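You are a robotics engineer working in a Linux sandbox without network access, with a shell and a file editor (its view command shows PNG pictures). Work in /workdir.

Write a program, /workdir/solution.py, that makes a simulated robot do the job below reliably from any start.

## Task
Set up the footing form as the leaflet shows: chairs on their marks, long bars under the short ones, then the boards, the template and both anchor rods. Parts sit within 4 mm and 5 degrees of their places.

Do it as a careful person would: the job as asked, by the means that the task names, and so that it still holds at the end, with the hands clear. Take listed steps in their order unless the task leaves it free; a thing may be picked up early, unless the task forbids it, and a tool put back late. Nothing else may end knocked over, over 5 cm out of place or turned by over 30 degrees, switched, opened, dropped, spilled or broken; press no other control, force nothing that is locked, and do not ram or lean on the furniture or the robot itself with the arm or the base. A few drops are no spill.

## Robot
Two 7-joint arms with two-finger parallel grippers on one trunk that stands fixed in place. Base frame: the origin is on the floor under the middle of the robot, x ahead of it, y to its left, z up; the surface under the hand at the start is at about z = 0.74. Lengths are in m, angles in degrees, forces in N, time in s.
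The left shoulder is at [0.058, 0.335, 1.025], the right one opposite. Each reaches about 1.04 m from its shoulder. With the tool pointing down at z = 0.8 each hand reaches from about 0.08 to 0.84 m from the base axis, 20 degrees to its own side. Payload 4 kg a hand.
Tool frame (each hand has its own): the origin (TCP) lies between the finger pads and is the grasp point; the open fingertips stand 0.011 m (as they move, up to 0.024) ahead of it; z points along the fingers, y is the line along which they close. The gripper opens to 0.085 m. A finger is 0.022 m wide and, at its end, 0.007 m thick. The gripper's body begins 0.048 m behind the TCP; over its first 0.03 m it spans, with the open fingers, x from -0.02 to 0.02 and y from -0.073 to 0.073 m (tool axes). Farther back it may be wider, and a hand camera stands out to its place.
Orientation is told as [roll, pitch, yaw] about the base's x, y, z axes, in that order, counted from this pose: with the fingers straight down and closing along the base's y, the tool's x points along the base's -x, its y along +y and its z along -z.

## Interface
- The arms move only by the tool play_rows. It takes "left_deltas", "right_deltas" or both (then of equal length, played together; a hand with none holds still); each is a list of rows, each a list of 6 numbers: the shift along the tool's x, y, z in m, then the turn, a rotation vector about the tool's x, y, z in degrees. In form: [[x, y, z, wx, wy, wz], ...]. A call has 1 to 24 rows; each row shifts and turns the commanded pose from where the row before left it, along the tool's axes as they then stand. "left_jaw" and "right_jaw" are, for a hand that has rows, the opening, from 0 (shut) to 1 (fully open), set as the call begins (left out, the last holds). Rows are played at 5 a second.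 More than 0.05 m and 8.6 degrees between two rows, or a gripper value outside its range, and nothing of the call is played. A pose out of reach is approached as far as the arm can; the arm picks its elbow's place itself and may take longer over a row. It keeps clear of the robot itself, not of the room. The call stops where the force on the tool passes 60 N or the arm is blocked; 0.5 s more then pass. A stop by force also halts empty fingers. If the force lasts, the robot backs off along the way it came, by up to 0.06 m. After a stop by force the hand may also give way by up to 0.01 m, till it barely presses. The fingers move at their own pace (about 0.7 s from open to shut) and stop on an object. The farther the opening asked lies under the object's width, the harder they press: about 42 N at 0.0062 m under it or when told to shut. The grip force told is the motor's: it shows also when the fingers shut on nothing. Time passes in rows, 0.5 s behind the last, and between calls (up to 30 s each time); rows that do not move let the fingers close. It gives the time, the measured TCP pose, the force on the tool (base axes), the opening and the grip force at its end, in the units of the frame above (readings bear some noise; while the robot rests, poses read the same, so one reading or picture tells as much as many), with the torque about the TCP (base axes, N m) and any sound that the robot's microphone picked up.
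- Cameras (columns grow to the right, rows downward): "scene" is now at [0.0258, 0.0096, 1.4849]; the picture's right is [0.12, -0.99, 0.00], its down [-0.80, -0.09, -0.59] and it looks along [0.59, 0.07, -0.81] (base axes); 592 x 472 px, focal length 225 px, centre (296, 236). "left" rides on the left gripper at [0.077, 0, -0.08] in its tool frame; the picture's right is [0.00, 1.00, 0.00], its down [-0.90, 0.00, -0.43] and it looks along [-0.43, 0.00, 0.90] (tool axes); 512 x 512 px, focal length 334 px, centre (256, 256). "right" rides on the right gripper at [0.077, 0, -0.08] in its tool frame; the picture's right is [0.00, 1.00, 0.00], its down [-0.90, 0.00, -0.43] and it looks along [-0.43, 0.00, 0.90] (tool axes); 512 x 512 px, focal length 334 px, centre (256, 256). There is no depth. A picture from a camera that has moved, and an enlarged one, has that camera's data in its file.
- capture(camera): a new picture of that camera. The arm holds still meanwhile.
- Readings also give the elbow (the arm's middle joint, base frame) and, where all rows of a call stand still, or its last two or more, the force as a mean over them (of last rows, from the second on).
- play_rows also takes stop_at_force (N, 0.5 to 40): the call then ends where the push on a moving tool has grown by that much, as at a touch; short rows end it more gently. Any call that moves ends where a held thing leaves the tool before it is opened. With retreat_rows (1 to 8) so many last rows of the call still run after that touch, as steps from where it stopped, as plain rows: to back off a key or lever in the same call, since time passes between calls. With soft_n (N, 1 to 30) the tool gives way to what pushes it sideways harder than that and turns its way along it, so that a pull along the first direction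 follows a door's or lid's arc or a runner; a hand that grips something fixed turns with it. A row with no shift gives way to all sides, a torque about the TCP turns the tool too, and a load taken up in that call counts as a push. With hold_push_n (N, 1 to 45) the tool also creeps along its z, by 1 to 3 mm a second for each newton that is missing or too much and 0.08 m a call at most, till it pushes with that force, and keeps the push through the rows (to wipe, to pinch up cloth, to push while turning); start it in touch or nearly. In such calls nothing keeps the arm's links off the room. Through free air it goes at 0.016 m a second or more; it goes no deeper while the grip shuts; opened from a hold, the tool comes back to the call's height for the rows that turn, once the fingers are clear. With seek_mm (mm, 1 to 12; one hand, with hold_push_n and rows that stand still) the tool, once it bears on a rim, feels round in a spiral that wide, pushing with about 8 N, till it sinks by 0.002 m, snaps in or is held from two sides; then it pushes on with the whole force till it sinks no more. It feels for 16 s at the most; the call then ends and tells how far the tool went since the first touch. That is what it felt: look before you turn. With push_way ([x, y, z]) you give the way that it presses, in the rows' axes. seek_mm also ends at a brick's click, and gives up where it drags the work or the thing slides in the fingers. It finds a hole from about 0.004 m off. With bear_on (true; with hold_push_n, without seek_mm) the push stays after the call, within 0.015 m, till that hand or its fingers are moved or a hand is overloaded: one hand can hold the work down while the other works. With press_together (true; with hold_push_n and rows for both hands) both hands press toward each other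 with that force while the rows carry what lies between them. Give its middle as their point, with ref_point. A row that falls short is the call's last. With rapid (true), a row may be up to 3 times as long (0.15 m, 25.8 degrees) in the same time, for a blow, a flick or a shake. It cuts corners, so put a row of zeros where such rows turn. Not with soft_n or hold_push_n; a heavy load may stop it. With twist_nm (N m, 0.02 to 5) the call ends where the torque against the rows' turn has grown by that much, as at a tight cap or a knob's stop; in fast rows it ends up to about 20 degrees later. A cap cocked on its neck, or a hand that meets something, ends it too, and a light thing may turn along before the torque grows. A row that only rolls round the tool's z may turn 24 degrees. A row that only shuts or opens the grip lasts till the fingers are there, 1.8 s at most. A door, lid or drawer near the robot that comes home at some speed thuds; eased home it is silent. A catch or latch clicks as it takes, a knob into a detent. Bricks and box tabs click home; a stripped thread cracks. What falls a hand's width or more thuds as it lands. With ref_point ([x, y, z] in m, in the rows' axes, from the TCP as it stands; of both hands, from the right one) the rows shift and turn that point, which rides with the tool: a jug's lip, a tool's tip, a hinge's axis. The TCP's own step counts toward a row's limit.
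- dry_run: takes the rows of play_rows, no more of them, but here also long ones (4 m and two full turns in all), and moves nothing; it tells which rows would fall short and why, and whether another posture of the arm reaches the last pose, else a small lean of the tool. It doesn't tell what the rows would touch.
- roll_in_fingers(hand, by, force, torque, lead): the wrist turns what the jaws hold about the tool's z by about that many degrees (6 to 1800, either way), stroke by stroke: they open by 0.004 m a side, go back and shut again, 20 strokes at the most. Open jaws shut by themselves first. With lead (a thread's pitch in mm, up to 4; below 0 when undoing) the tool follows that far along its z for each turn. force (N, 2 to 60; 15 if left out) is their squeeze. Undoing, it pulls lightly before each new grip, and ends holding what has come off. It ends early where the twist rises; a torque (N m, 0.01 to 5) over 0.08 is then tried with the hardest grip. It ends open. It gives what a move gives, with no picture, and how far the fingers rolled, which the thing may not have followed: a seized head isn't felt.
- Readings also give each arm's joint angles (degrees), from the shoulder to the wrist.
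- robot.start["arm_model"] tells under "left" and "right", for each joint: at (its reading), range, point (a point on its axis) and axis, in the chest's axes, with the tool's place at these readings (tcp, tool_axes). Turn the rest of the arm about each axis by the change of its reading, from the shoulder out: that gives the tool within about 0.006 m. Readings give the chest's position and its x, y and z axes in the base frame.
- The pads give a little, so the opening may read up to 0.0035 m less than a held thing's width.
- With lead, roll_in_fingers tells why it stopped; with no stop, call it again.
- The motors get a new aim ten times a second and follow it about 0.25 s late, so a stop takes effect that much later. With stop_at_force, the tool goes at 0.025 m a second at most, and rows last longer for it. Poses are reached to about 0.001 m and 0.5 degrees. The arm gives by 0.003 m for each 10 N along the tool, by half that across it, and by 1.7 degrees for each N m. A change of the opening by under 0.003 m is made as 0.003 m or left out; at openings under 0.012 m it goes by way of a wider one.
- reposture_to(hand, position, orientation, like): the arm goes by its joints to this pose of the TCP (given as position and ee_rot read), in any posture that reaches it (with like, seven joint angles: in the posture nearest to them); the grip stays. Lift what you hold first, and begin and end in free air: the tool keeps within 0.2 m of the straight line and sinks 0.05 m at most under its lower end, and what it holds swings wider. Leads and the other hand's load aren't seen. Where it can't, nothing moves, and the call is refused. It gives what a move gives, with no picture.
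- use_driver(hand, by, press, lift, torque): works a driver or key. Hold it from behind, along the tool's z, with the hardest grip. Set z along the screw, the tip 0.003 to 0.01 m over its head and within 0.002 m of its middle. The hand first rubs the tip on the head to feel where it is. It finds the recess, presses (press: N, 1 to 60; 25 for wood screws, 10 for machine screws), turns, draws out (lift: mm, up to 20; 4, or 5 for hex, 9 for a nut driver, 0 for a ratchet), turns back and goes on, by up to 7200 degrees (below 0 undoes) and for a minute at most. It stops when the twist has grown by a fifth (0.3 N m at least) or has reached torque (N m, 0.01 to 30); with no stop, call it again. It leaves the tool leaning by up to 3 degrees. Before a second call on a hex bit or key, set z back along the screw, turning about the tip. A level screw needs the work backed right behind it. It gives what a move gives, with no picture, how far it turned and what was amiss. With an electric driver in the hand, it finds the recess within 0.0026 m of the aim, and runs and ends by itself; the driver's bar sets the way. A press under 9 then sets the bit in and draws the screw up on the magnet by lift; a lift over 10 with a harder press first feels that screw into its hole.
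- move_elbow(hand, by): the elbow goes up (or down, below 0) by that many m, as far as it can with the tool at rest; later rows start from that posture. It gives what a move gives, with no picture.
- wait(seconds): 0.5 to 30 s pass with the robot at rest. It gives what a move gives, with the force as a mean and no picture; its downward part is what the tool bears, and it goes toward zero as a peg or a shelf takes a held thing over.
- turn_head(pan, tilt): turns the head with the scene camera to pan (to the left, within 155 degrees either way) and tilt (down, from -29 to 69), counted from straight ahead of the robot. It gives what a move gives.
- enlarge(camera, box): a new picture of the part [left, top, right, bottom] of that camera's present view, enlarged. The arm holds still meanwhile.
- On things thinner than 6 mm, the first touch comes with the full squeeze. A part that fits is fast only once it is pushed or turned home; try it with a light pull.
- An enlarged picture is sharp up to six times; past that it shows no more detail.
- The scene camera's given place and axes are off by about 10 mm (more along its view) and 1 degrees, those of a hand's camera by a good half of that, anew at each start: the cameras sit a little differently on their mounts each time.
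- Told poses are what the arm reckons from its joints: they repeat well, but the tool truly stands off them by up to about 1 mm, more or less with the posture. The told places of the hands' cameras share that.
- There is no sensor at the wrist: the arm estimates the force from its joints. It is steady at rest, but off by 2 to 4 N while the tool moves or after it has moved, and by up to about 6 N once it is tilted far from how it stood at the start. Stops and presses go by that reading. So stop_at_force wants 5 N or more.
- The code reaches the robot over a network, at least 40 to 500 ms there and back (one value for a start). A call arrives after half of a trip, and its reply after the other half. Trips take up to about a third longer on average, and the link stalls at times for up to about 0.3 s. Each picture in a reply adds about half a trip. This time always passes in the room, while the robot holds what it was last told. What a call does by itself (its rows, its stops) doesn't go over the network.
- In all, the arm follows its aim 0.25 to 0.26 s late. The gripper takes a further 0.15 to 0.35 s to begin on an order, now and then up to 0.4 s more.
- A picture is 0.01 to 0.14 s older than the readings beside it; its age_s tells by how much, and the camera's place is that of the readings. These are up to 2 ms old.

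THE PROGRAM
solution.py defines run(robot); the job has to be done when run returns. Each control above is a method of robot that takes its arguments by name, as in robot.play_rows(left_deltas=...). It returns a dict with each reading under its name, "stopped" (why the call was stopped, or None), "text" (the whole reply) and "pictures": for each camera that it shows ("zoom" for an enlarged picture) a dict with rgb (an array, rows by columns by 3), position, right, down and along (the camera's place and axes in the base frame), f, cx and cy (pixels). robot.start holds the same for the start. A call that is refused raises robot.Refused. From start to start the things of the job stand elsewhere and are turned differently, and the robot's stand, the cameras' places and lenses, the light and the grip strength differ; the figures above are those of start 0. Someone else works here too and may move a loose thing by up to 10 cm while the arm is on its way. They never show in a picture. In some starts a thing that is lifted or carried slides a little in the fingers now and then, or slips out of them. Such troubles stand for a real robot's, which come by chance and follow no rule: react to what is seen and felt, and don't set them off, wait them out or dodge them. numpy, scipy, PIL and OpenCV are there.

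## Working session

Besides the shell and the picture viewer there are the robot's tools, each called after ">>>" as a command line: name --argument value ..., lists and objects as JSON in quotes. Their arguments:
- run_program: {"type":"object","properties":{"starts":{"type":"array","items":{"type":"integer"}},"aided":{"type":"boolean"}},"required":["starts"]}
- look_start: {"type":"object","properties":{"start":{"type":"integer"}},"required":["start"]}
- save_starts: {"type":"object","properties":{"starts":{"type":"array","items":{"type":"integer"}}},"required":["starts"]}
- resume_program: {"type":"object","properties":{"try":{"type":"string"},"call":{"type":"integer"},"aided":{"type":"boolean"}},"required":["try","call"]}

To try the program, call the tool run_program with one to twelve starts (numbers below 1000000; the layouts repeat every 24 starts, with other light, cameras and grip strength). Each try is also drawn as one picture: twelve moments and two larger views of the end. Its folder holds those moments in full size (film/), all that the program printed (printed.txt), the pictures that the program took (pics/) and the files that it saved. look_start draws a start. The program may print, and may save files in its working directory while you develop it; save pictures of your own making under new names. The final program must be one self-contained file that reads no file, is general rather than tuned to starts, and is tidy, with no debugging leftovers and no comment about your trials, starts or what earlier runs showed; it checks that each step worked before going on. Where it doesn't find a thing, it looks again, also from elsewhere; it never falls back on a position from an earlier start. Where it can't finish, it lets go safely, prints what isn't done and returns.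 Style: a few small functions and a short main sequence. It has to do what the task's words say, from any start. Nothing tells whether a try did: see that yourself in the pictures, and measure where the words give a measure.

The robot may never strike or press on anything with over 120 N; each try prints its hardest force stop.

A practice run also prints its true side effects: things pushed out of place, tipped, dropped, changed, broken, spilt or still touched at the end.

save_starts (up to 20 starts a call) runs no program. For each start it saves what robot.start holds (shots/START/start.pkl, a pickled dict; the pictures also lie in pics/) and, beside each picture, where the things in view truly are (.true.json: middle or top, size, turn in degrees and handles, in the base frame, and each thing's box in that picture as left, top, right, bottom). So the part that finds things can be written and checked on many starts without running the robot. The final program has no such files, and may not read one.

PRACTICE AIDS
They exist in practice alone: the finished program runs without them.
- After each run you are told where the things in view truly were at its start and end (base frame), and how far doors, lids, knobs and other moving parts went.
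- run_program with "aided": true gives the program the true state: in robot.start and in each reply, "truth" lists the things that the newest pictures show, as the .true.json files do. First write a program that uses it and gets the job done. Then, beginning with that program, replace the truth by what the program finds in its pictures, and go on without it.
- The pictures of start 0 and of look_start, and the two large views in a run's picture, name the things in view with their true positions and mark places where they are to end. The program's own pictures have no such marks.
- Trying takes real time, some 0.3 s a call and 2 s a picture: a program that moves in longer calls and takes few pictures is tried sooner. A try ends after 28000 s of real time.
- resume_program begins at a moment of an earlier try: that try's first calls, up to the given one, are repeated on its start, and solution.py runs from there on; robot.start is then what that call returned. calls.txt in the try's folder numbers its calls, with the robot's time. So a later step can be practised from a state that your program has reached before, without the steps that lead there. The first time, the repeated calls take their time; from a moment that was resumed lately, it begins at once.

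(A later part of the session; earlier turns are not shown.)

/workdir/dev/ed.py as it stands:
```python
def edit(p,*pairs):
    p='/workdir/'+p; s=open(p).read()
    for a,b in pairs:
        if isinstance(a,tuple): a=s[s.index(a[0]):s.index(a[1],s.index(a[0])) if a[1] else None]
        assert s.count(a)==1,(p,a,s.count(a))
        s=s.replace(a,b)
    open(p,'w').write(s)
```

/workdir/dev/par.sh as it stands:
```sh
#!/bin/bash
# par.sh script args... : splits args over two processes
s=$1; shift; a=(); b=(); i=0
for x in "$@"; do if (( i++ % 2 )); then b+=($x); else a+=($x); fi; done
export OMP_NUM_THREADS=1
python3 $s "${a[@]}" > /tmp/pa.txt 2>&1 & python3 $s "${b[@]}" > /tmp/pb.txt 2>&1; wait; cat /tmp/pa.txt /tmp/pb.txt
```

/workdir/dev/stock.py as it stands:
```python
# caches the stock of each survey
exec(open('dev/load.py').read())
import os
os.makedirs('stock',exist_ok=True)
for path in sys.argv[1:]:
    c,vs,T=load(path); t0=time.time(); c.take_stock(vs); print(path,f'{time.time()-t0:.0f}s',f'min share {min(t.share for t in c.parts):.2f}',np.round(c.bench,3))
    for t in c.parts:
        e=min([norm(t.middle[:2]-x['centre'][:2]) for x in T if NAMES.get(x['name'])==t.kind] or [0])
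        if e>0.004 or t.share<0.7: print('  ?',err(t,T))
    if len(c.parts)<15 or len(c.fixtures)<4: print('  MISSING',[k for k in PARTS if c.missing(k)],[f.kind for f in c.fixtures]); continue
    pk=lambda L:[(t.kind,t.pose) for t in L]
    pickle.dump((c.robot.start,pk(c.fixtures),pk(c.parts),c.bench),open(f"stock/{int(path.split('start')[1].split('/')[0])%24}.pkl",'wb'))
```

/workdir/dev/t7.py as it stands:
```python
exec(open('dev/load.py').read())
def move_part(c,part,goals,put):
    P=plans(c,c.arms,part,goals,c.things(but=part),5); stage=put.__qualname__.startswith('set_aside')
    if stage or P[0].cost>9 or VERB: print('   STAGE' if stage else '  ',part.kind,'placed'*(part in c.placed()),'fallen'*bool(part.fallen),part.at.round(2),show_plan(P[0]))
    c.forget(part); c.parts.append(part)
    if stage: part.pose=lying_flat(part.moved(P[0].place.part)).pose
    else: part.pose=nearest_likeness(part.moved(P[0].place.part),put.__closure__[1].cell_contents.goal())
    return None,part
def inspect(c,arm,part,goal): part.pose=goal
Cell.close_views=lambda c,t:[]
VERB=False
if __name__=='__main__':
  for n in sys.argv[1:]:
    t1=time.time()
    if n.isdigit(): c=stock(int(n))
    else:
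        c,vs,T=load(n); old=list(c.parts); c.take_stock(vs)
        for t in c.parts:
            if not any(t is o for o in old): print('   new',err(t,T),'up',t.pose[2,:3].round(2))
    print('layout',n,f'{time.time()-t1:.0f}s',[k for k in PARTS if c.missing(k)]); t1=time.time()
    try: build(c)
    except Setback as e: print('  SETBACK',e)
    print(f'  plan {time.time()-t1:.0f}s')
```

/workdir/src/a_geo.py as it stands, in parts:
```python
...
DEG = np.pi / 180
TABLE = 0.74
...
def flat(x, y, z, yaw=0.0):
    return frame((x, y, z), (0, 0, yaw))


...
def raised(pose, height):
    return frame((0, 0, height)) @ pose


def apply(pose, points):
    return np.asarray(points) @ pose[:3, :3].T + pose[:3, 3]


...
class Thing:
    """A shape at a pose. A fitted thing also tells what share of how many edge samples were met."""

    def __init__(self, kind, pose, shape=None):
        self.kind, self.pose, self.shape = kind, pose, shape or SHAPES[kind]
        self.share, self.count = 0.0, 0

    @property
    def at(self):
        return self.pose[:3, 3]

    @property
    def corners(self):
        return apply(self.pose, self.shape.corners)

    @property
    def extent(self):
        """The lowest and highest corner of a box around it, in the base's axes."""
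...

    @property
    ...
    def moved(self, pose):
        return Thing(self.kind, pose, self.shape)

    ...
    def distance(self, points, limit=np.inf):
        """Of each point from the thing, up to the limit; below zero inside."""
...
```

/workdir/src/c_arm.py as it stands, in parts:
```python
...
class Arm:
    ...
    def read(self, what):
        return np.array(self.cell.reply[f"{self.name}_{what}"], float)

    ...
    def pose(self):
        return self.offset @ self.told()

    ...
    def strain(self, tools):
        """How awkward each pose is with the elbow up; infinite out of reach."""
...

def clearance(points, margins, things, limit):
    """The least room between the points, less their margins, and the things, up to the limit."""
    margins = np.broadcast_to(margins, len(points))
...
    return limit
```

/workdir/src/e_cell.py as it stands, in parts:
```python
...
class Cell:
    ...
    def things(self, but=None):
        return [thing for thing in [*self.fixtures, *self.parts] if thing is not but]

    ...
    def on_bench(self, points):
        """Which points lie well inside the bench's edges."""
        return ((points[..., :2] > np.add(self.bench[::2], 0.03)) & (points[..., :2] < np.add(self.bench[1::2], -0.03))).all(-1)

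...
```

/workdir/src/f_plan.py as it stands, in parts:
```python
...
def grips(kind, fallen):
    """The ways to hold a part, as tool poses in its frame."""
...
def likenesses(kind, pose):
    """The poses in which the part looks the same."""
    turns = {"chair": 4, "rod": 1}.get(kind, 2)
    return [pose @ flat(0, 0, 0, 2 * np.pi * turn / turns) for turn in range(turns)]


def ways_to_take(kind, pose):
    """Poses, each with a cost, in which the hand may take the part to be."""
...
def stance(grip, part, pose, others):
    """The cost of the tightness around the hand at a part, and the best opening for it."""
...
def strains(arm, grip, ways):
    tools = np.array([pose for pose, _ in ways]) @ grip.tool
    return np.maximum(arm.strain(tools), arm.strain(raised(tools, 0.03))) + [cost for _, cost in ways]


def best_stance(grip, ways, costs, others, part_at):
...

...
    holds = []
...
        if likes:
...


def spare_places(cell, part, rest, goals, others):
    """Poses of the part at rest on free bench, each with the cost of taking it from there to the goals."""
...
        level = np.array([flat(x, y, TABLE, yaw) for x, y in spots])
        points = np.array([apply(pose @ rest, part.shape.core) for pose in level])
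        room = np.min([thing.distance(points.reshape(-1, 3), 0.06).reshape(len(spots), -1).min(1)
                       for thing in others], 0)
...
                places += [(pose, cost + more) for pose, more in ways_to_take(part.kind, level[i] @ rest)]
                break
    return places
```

```bash
cd /workdir; cat > /tmp/e.py <<'E'
exec(open('dev/ed.py').read())
edit('src/c_arm.py',
(('def clearance(',None),'''def clearance(points, margins, things, limit):
    """The least room between the points, less their margins, and the things, up to the limit."""
    margins = np.broadcast_to(margins, len(points))
    extents = np.reshape([thing.extent for thing in things], (-1, 2, 3))
    low = points[:, 2] - margins - limit < extents[:, 1, 2].max(initial=0)
    columns, margins = points[low].T.copy(), margins[low]
    box = (columns - margins).min(1, initial=np.inf) - limit, (columns + margins).max(1, initial=-np.inf) + limit
    for i in np.nonzero(((extents[:, 0] < box[1]) & (extents[:, 1] > box[0])).all(1))[0]:
        reach = limit + margins
        near = ((columns + reach > extents[i, 0, :, None]) & (columns - reach < extents[i, 1, :, None])).all(0)
        if near.any() and limit >= 0:
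            limit = min(limit, (things[i].distance(columns.T[near], reach[near].max()) - margins[near]).min() + 1e-9)
    return limit
'''))
edit('src/a_geo.py',(('''    @property
    def extent(self):''','''    @property
    def middle(self):
        return apply'''),'''    @property
    def extent(self):
        """The lowest and highest corner of a box around it, in the base's axes."""
        return self.middle + np.outer((-0.5, 0.5), abs(self.pose[:3, :3]) @ self.shape.size)

'''))
edit('src/f_plan.py',
(('def spare_places(',None),'''def onward_holds(cell, part, rest, goals, others):
    """The best ways to hold the part at rest that suit the goals: cost, arm, grip and the part's likeness."""
    holds = []
    for arm, grip in product(cell.arms, grips(part.kind, part.moved(rest).fallen)):
        likes = [same for same in likenesses(part.kind, rest) if (same @ grip.tool)[2, 2] < -0.5
                 and stance(grip, part.moved(raised(same, TABLE)), raised(same, TABLE), [])[0] < np.inf]
        if likes:
            cost = grip.cost + best_stance(grip, goals, strains(arm, grip, goals), others, part.moved).cost
            holds += [(cost, arm, grip, same) for same in likes if cost < np.inf]
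    return sorted(holds, key=lambda hold: hold[0])[:32]


def spare_places(cell, part, rest, goals, others):
    """Poses of the part at rest on free bench, each with the cost of taking it from there to the goals."""
    holds, places = onward_holds(cell, part, rest, goals, others), []
    spots = list(product(np.arange(0.46, 0.82, 0.04), np.arange(-0.62, 0.7, 0.04)))
    circle = 360 // len(likenesses(part.kind, rest)) if rest[2, 2] > 0.7 else 360
    for yaw in np.arange(0, circle * bool(holds), 22.5) * DEG:
        level = np.array([flat(x, y, TABLE, yaw) for x, y in spots])
        points = np.array([apply(pose @ rest, part.shape.core) for pose in level])
        room = np.min([thing.distance(points.reshape(-1, 3), 0.06).reshape(len(spots), -1).min(1)
                       for thing in others], 0)
        costs = np.array([cost + arm.strain(level @ same @ grip.tool) for cost, arm, grip, same in holds])
        costs += np.where((room > 0.02) & cell.on_bench(points).all(1), (0.06 - room) / 0.006, np.inf)
        detours = norm(level[:, :3, 3] - part.at, axis=1) / 0.3
        for i in np.argsort(costs.min(0) + detours)[:6]:
            _, _, grip, same = holds[costs[:, i].argmin()]
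            cost = costs[:, i].min() + stance(grip, part.moved(level[i] @ same), level[i] @ same, others)[0]
            if cost < np.inf:
                places += [(pose, cost + more) for pose, more in ways_to_take(part.kind, level[i] @ rest)]
                break
    return places
'''))
E
python3 /tmp/e.py; dev/par.sh dev/t7.py runs/019_start107/data3.pkl runs/019_start111/data6.pkl runs/019_start113/data3.pkl runs/019_start102/data3.pkl | cut -c1-150
```

```text
layout runs/019_start107/data3.pkl 3s []
   STAGE short bar placed  [0.65 0.18 0.8 ] l 2.0 g[-1. 22.] [c0.0 lean15 tw13 L0.537 o31] [c1.0 lean15 tw-7 L0.605 o31]
   STAGE long bar placed  [0.59 0.11 0.79] r 2.1 g[-1. 22.] [c0.1 lean15 tw52 L0.649 o31] [c1.1 lean15 tw-10 L0.623 o31]
   STAGE long bar placed  [0.69 0.11 0.79] l 4.2 g[-1. 22.] [c0.4 lean15 tw-80 L0.661 o31] [c2.7 lean15 tw36 L0.483 o31]
   STAGE short bar   [0.61 0.   0.76] r 10.9 g[15. 20.] [c8.1 lean0 tw-30 L0.665 o21] [c1.0 lean0 tw21 L0.577 o31]
  plan 24s
   new chair [ 1.   0.3 -1.2] dy-1.6 s0.92/635 up [-0.03  0.99 -0.11]
layout runs/019_start113/data3.pkl 7s []
   STAGE chair  fallen [0.8  0.24 0.77] r 12.6 g[ 0. 34.] [c2.0 lean42 tw-27 L0.712 o45] [c1.8 lean41 tw36 L0.537 o45]
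   STAGE chair  fallen [ 0.8  -0.38  0.76] r 1.8 g[ 0. 42.] [c0.0 lean51 tw20 L0.478 o45] [c1.1 lean45 tw-90 L0.684 o45]
   STAGE rod   [ 0.83 -0.22  0.76] r 23.5 g[ 2. 34.] [c7.4 lean21 tw-5 L0.666 o21] [c8.1 lean21 tw39 L0.485 o21]
   STAGE rod   [ 0.78 -0.28  0.76] r 17.3 g[-35.  22.] [c10.6 lean38 tw5 L0.529 o21] [c2.9 lean32 tw121 L0.516 o31]
  plan 27s
   new rod [-0.5 -0.7  0.1] dy0.1 s0.88/454 up [0.13 0.   0.99]
layout runs/019_start111/data6.pkl 26s []
   STAGE chair  fallen [ 0.62 -0.02  0.77] r 14.8 g[ 0. 30.] [c6.0 lean13 tw-30 L0.618 o45] [c2.3 lean13 tw-39 L0.403 o45]
   STAGE chair  fallen [ 0.49 -0.4   0.76] r 2.8 g[ 0. 41.] [c0.0 lean41 tw-32 L0.624 o45] [c0.8 lean55 tw88 L0.406 o45]
   STAGE rod   [ 0.84 -0.21  0.76] r 6.1 g[-24.  18.] [c1.5 lean22 tw-50 L0.693 o25] [c2.6 lean22 tw115 L0.489 o31]
   STAGE rod   [ 0.83 -0.25  0.76] r 5.7 g[-24.  18.] [c0.0 lean22 tw-6 L0.638 o31] [c3.7 lean22 tw130 L0.641 o31]
  plan 25s
   new long board [-0.7 -0.4  1. ] dy1.6 s0.96/720 up [0.02 0.99 0.13]
layout runs/019_start102/data3.pkl 7s []
   STAGE long board  fallen [0.61 0.65 0.76] l 7.2 g[-157.   30.] [c2.2 lean27 tw-81 L0.474 o32] [c3.0 lean55 tw-100 L0.456 o32]
  plan 12s
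```

```bash
cd /workdir; dev/par.sh dev/stock.py $(cat dev/surveys.txt) | cut -c1-70 | awk '{printf "%s ", $0; if(NR%2==0) print ""}' | sed 's/runs\/...._*start//g; s/\[[^]]*\]//g; s/min share//g'
```

```text
24 21s  0.73  50 22s  0.77  
52 19s  0.82  30 24s  0.75  
56 18s  0.84  58 23s  0.89  
60 22s  0.77  38 20s  0.78  
64 23s  0.82  66 22s  0.66  
  ? long bar  dy0.3 s0.66/374 68 21s  0.81  
70 19s  0.80  25 18s  0.80  
51 21s  0.81  53 23s  0.83  
55 23s  0.78  57 24s  0.75  
59 19s  0.81  61 18s  0.79  
63 22s  0.74  65 21s  0.84  
67 20s  0.81  69 21s  0.79  
71 21s  0.82  
```

```bash
cd /workdir && ls && wc -l src/*.py && cat dev/build.sh
```

```text
dev
pics
runs
shots
solution.py
src
src_v1
src_v2
src_v3
src_v4
src_v5
start0
stock
   442 src/a_geo.py
   182 src/b_view.py
   176 src/c_arm.py
   439 src/d_find.py
   210 src/e_cell.py
   220 src/f_plan.py
   502 src/g_work.py
  2171 total
#!/bin/sh
cd /workdir && cat src/*.py "$@" > solution.py && python3 -m pyflakes solution.py 2>/dev/null; python3 -c "import ast;ast.parse(open('/workdir/solution.py').read())"
```

```bash
cd /workdir && cat dev/common.py dev/tail.py
```

```text
NAMES={'bar chair':'chair','long rebar':'long bar','short rebar':'short bar','short form board':'short board','long form board':'long board','anchor template':'template','anchor rod':'rod','footing leaflet':'leaflet'}
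def err(t,T):
    c=t.middle; m=[x for x in T if NAMES.get(x['name'],x['name'])==t.kind]
    if not m: return f'{t.kind} {np.round(c,3)} y{yaw_of(t.pose)/DEG:.0f} s{t.share:.2f}'
    x=min(m,key=lambda x:norm(c-x['centre'])); per=90 if t.kind=='chair' else 180
    dy=(yaw_of(t.pose)/DEG-x['yaw']-(90 if t.kind=='rod' else 0)+per/2)%per-per/2
    return f"{t.kind} {np.round((c-x['centre'])*1000,1)} dy{dy:.1f} s{t.share:.2f}/{t.count}"
def overlay(v,things,s=2,others=()):
    im=cv2.resize(v.rgb[...,::-1].astype(np.uint8),None,fx=s,fy=s,interpolation=cv2.INTER_CUBIC)
    for t in things:
        sm=t.shape.samples(apply(inv(t.pose),v.eye))
        if not len(sm): continue
        P=apply(t.pose,sm[:,:3]); P=P[v.sees(P,[*things,*others])]
        for p in v.project(P): cv2.circle(im,tuple((((p+.5)*s-.5)*16).astype(int)),6*min(s,5),(0,255,0),-1,cv2.LINE_AA,4)
    return im
def pack(v): return dict(rgb=v.rgb.astype(np.uint8),f=v.focal,cx=v.centre[0]+.5,cy=v.centre[1]+.5,pose=v.pose,tint=v.tint,blockers=[(b.kind,b.pose,b.shape.boxes,b.shape.cylinders) for b in v.blockers])
def show_plan(p):
    def st(s):
        h,l=heading_and_lean(s.tool); return f"c{s.cost:.1f} lean{norm(l)/DEG:.0f} tw{p.arm.twist(s.tool)/DEG:.0f} L{norm(p.arm.span(s.tool)):.3f} o{s.opening*1000:.0f}"
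    return f"{p.arm.name[0]} {p.cost:.1f} g{np.round(p.grip.tool[[0,2],3]*1000)} [{st(p.pick)}] [{st(p.place)}]"

# ---- dev instrumentation
import pickle, time, traceback
LOG=open('log.txt','w'); TRUTH={}; CELL=[]; NPIC=[0]; PICS=True; NCALL=[0]
def log(*a):
    print(f"[{CELL[0].reply.get('time',0):.0f}s c{NCALL[0]}]" if CELL else '',*a,file=LOG,flush=True)
def save(tag,views,things,others=()):
    if not PICS: return
    ims=[cv2.resize(im,(int(im.shape[1]*640/im.shape[0]),640),interpolation=cv2.INTER_AREA) for im in (overlay(v,things,2,others) for v in views)]
    NPIC[0]+=1; cv2.imwrite(f'o{NPIC[0]:03d}_{tag}.jpg',np.hstack(ims))
def hook(owner,name,after=None,before=None):
    f=owner[name] if isinstance(owner,dict) else getattr(owner,name)
    def g(*a,**k):
        if before: before(*a,**k)
        try: r=f(*a,**k)
        except Setback as e:
            if not getattr(e,'told',0):
                log('SETBACK in',name,e,[terr(x) for x in FITS[:1]+FITS[-1:]],f'#{NPIC[0]+1}'); e.told=1
                if LAST and FITS: save('setback',LAST,FITS[:1])
            raise
        if after: after(r,*a,**k)
        return r
    if isinstance(owner,dict): owner[name]=g
    else: setattr(owner,name,g)
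G=globals(); LAST=[]; FITS=[]
def terr(t): return err(t,TRUTH['now']) if TRUTH.get('now') else f'{t.kind} {np.round(t.middle,4)} s{t.share:.2f}/{t.count}'
hook(G,'refine',lambda r,thing,views,*a,**k:(LAST.__setitem__(slice(None),views),FITS.append(r)))
REM=[]; pk=lambda L:[(t.kind,t.pose) for t in L]
def packed(views):
    d=[pack(v) for v in views]
    for x in d: x['rgb']=cv2.imencode('.png',x['rgb'])[1]
    return d
def after_rem(r,part,views,others,anchors,pivot,*a):
    REM.append(r)
    if len(REM)==1 and PICS: pickle.dump((packed(views),pk([part]),pk(others),pk(anchors),pivot,TRUTH.get('now')),open(f'm{NPIC[0]+1:03d}.pkl','wb'))
hook(G,'remeasure',after_rem)
def clear(*a): FITS.clear(); REM.clear()
hook(G,'choose_plan',lambda r,c,part,goals,arms:len(arms)==1 and log(' plan',part.kind,part.at.round(3),show_plan(r)))
RE=[]; TG=[0]; hook(G,'recheck',None,lambda t,f,n:RE.insert(0 if t is TG[0] else len(RE),f))
hook(G,'look_closely',lambda r,c,arm,part,n=1:RE and (save('look',LAST,c.loose(),c.things()),log('  look',terr(RE[0]),' '.join(f'{f.share*100:.0f}/{f.count}' for f in RE[1:]),f'#{NPIC[0]}')),lambda c,arm,t,*a:(clear(),RE.clear(),TG.__setitem__(0,t)))
def after_track(r,c,arm):
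    r=REM[0]; d=arm.load.pose@inv(HELD[0]); save('track',LAST,[r,c.base,*c.placed()],c.things())
    log('  track',terr(r),'fits',len(FITS),'inhand',np.round((d@frame((0,0,.015)))[:3,3]*1000-(0,0,15),1),np.round(turn_of(d)/DEG,1),'open',arm.read('opening'),f'#{NPIC[0]}')
hook(G,'track',after_track,clear)
hook(G,'inspect',lambda r,c,arm,part,exp:(save('inspect',LAST,[part,c.base,*c.placed()],c.things()),log('  inspect',terr(REM[0]),'off',np.round((inv(exp)@part.pose)[:3,3]*1000,1),np.round(turn_of(inv(exp)@part.pose)/DEG,1),'others',' '.join(f'{f.share*100:.0f}' for f in REM[1:]),f'#{NPIC[0]}')),clear)
def dump(c):
    idx=lambda t:next((i for i,p in enumerate(c.parts) if p is t),None)
    pickle.dump(dict(start=START,head=c.head,tint=c.tint,wide=packed([c.wide])[0],fix=pk(c.fixtures),parts=pk(c.parts),slots=[idx(s.part) for s in c.slots],bench=c.bench,setbacks=c.setbacks,
        arms=[(a.offset,a.camera,a.tint,a.aim) for a in c.arms],reply={k:v for k,v in c.reply.items() if k!='pictures'}),open(f's{NCALL[0]}.pkl','wb'))
hook(Cell,'check_base',lambda r,c,v:FITS and FITS[-1].share<.8 and log('   base',terr(FITS[-1])))
hook(G,'fill',lambda r,c,slot:slot.part or log('not filled',slot.kind),lambda c,slot:(dump(c),log('FILL',slot.kind,slot.pose[:3,3].round(3))))
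hook(G,'set_aside',None,lambda c,part,*a:log('ASIDE',part.kind))
hook(G,'let_go',None,lambda c,arm,o:log('  let go at',np.round((arm.pose@arm.load.pose)[:3,3],4),'F',arm.read('force')))
hook(G,'lower',lambda r,c,arm,goal,f:r or log('  NOT DOWN',np.round((arm.pose-tool_for(arm,goal))[:3,3]*1000,1),arm.read('force')))
hook(G,'sink',lambda r,arm,goal,h,f=8:log(f'   sink to {h*1000:.0f}: at {height_over(arm,goal)*1000:.1f} off',np.round((arm.carried.middle-arm.load.moved(goal).middle)[:2]*1000,1),f'ang {misfit(arm.carried,goal)[1]/DEG:.1f}',arm.read('force'),'stop'*bool(arm.cell.reply['stopped'])))
HELD=[0]
hook(G,'put_away',None,lambda c,arm:log('PUT AWAY',arm.load.kind))
for n in ('insert','lay_down','approach','build','look_round','empty_hand'): hook(G,n)
hook(G,'pick_up',lambda r,c,part,plan:HELD.__setitem__(0,plan.arm.load.pose))
def after_play(r,arm,rows,aim,**k):
    rep=arm.cell.reply
    if not r and not (k.get('stop_at_force') and 'as much as was asked' in str(rep['stopped']) and arm.load): log('   play failed',arm.name,str(rep['stopped'])[:90],np.round(gap(aim,arm.told()),4),arm.read('joint angles'),arm.read('force'))
    snd=[l[:150] for l in rep['text'].split('\n') if 'sound' in l or 'thud' in l or 'heard' in l]
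    if snd: log('   SOUND',snd)
hook(Arm,'play',after_play)
hook(Arm,'can_follow',lambda r,arm,goals:r or log('   dry run refuses',arm.name))
hook(Cell,'__init__',lambda r,c,robot:CELL.append(c))
def before_stock(c,views):
    T=list(TRUTH.get('all',{}).values())
    pickle.dump((packed(views),T,START,c.base.pose,pk(c.fixtures),pk(c.parts),c.setbacks),open(f'data{c.setbacks}.pkl','wb'))
hook(Cell,'take_stock',lambda r,c,views:log('stock',len(c.parts),len(c.fixtures),[k for k in PARTS if c.missing(k)],' '.join(f'{t.share*100:.0f}' for t in c.parts)),before_stock)
hook(Cell,'overview',None,lambda c:TRUTH.pop('all',0))
_run=run
def resume(robot,path):
    global START
    d=pickle.load(open(path,'rb')); START=d['start']; real=robot
    class R:
        start=START
        def __getattr__(s,n): return getattr(real,n)
    mk=lambda L:[Thing(k,p) for k,p in L]
    init=Cell.__init__
    def new(c,robot):
        init(c,robot); c.reply=d['reply']; c.head,c.tint,c.bench,c.setbacks=d['head'],d['tint'],d['bench'],d['setbacks']
        w=d['wide']; w['rgb']=cv2.imdecode(w['rgb'],1); c.wide=View(w,w['pose']); c.fixtures,c.parts=mk(d['fix']),mk(d['parts']); c.base=c.fixtures[0]
        c.slots=form_slots(c.base.pose)
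        for s,i in zip(c.slots,d['slots']): s.part=None if i is None else c.parts[i]
        for a,x in zip(c.arms,d['arms']): a.offset,a.camera,a.tint,a.aim=x
    Cell.__init__=new
    saved=G['look_round']
    def once(c): G['look_round']=saved
    G['look_round']=once
    NCALL[0]=int(path.split('/s')[-1][:-4])
    return R()
def run(robot):
    global START
    START={k:v for k,v in robot.start.items() if k!='pictures'}
    def seen(r,**k):
        NCALL[0]+=1
        if 'pictures' in r and r['pictures'] and r.get('truth'):
            TRUTH['now']=TRUTH.get('last',[])+r['truth']; TRUTH['last']=r['truth']
            for t in r['truth']: TRUTH.setdefault('all',{})[(t['name'],round(t['centre'][0],2),round(t['centre'][1],2))]=t
    for n in ('capture','enlarge','play_rows','dry_run','reposture_to','turn_head'): hook(robot,n,seen)
    if RESUME: robot=resume(robot,RESUME)
    t0=time.time()
    try: _run(robot)
    except Exception as e:
        log(traceback.format_exc()); print('EXC',repr(e))
    c=CELL[0]
    if TRUTH.get('now') and c.base:
        T=robot.capture(camera='scene').get('truth'); b=[x for x in T if x['name']=='casting board'][0]; E=[]
        for s in form_slots(flat(*b['centre'][:2],TABLE+PLATE,yaw_of(c.base.pose))):
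            m=Thing(s.kind,s.pose).middle; d=min([x['centre']-m for x in T if NAMES.get(x['name'])==s.kind] or [m],key=norm)
            if norm(d)<0.06: E.append((round(norm(d)*1000,1),s.kind))
        log('FINAL',len(E),sorted(E)[::-1][:3]); print(len(E),sorted(E)[::-1][:2])
    m=f'filled {sum(bool(s.part) for s in c.slots)} setbacks {c.setbacks} real {time.time()-t0:.0f}s cpu {time.process_time():.0f}s'; print(m); log(m)
RESUME=None
```

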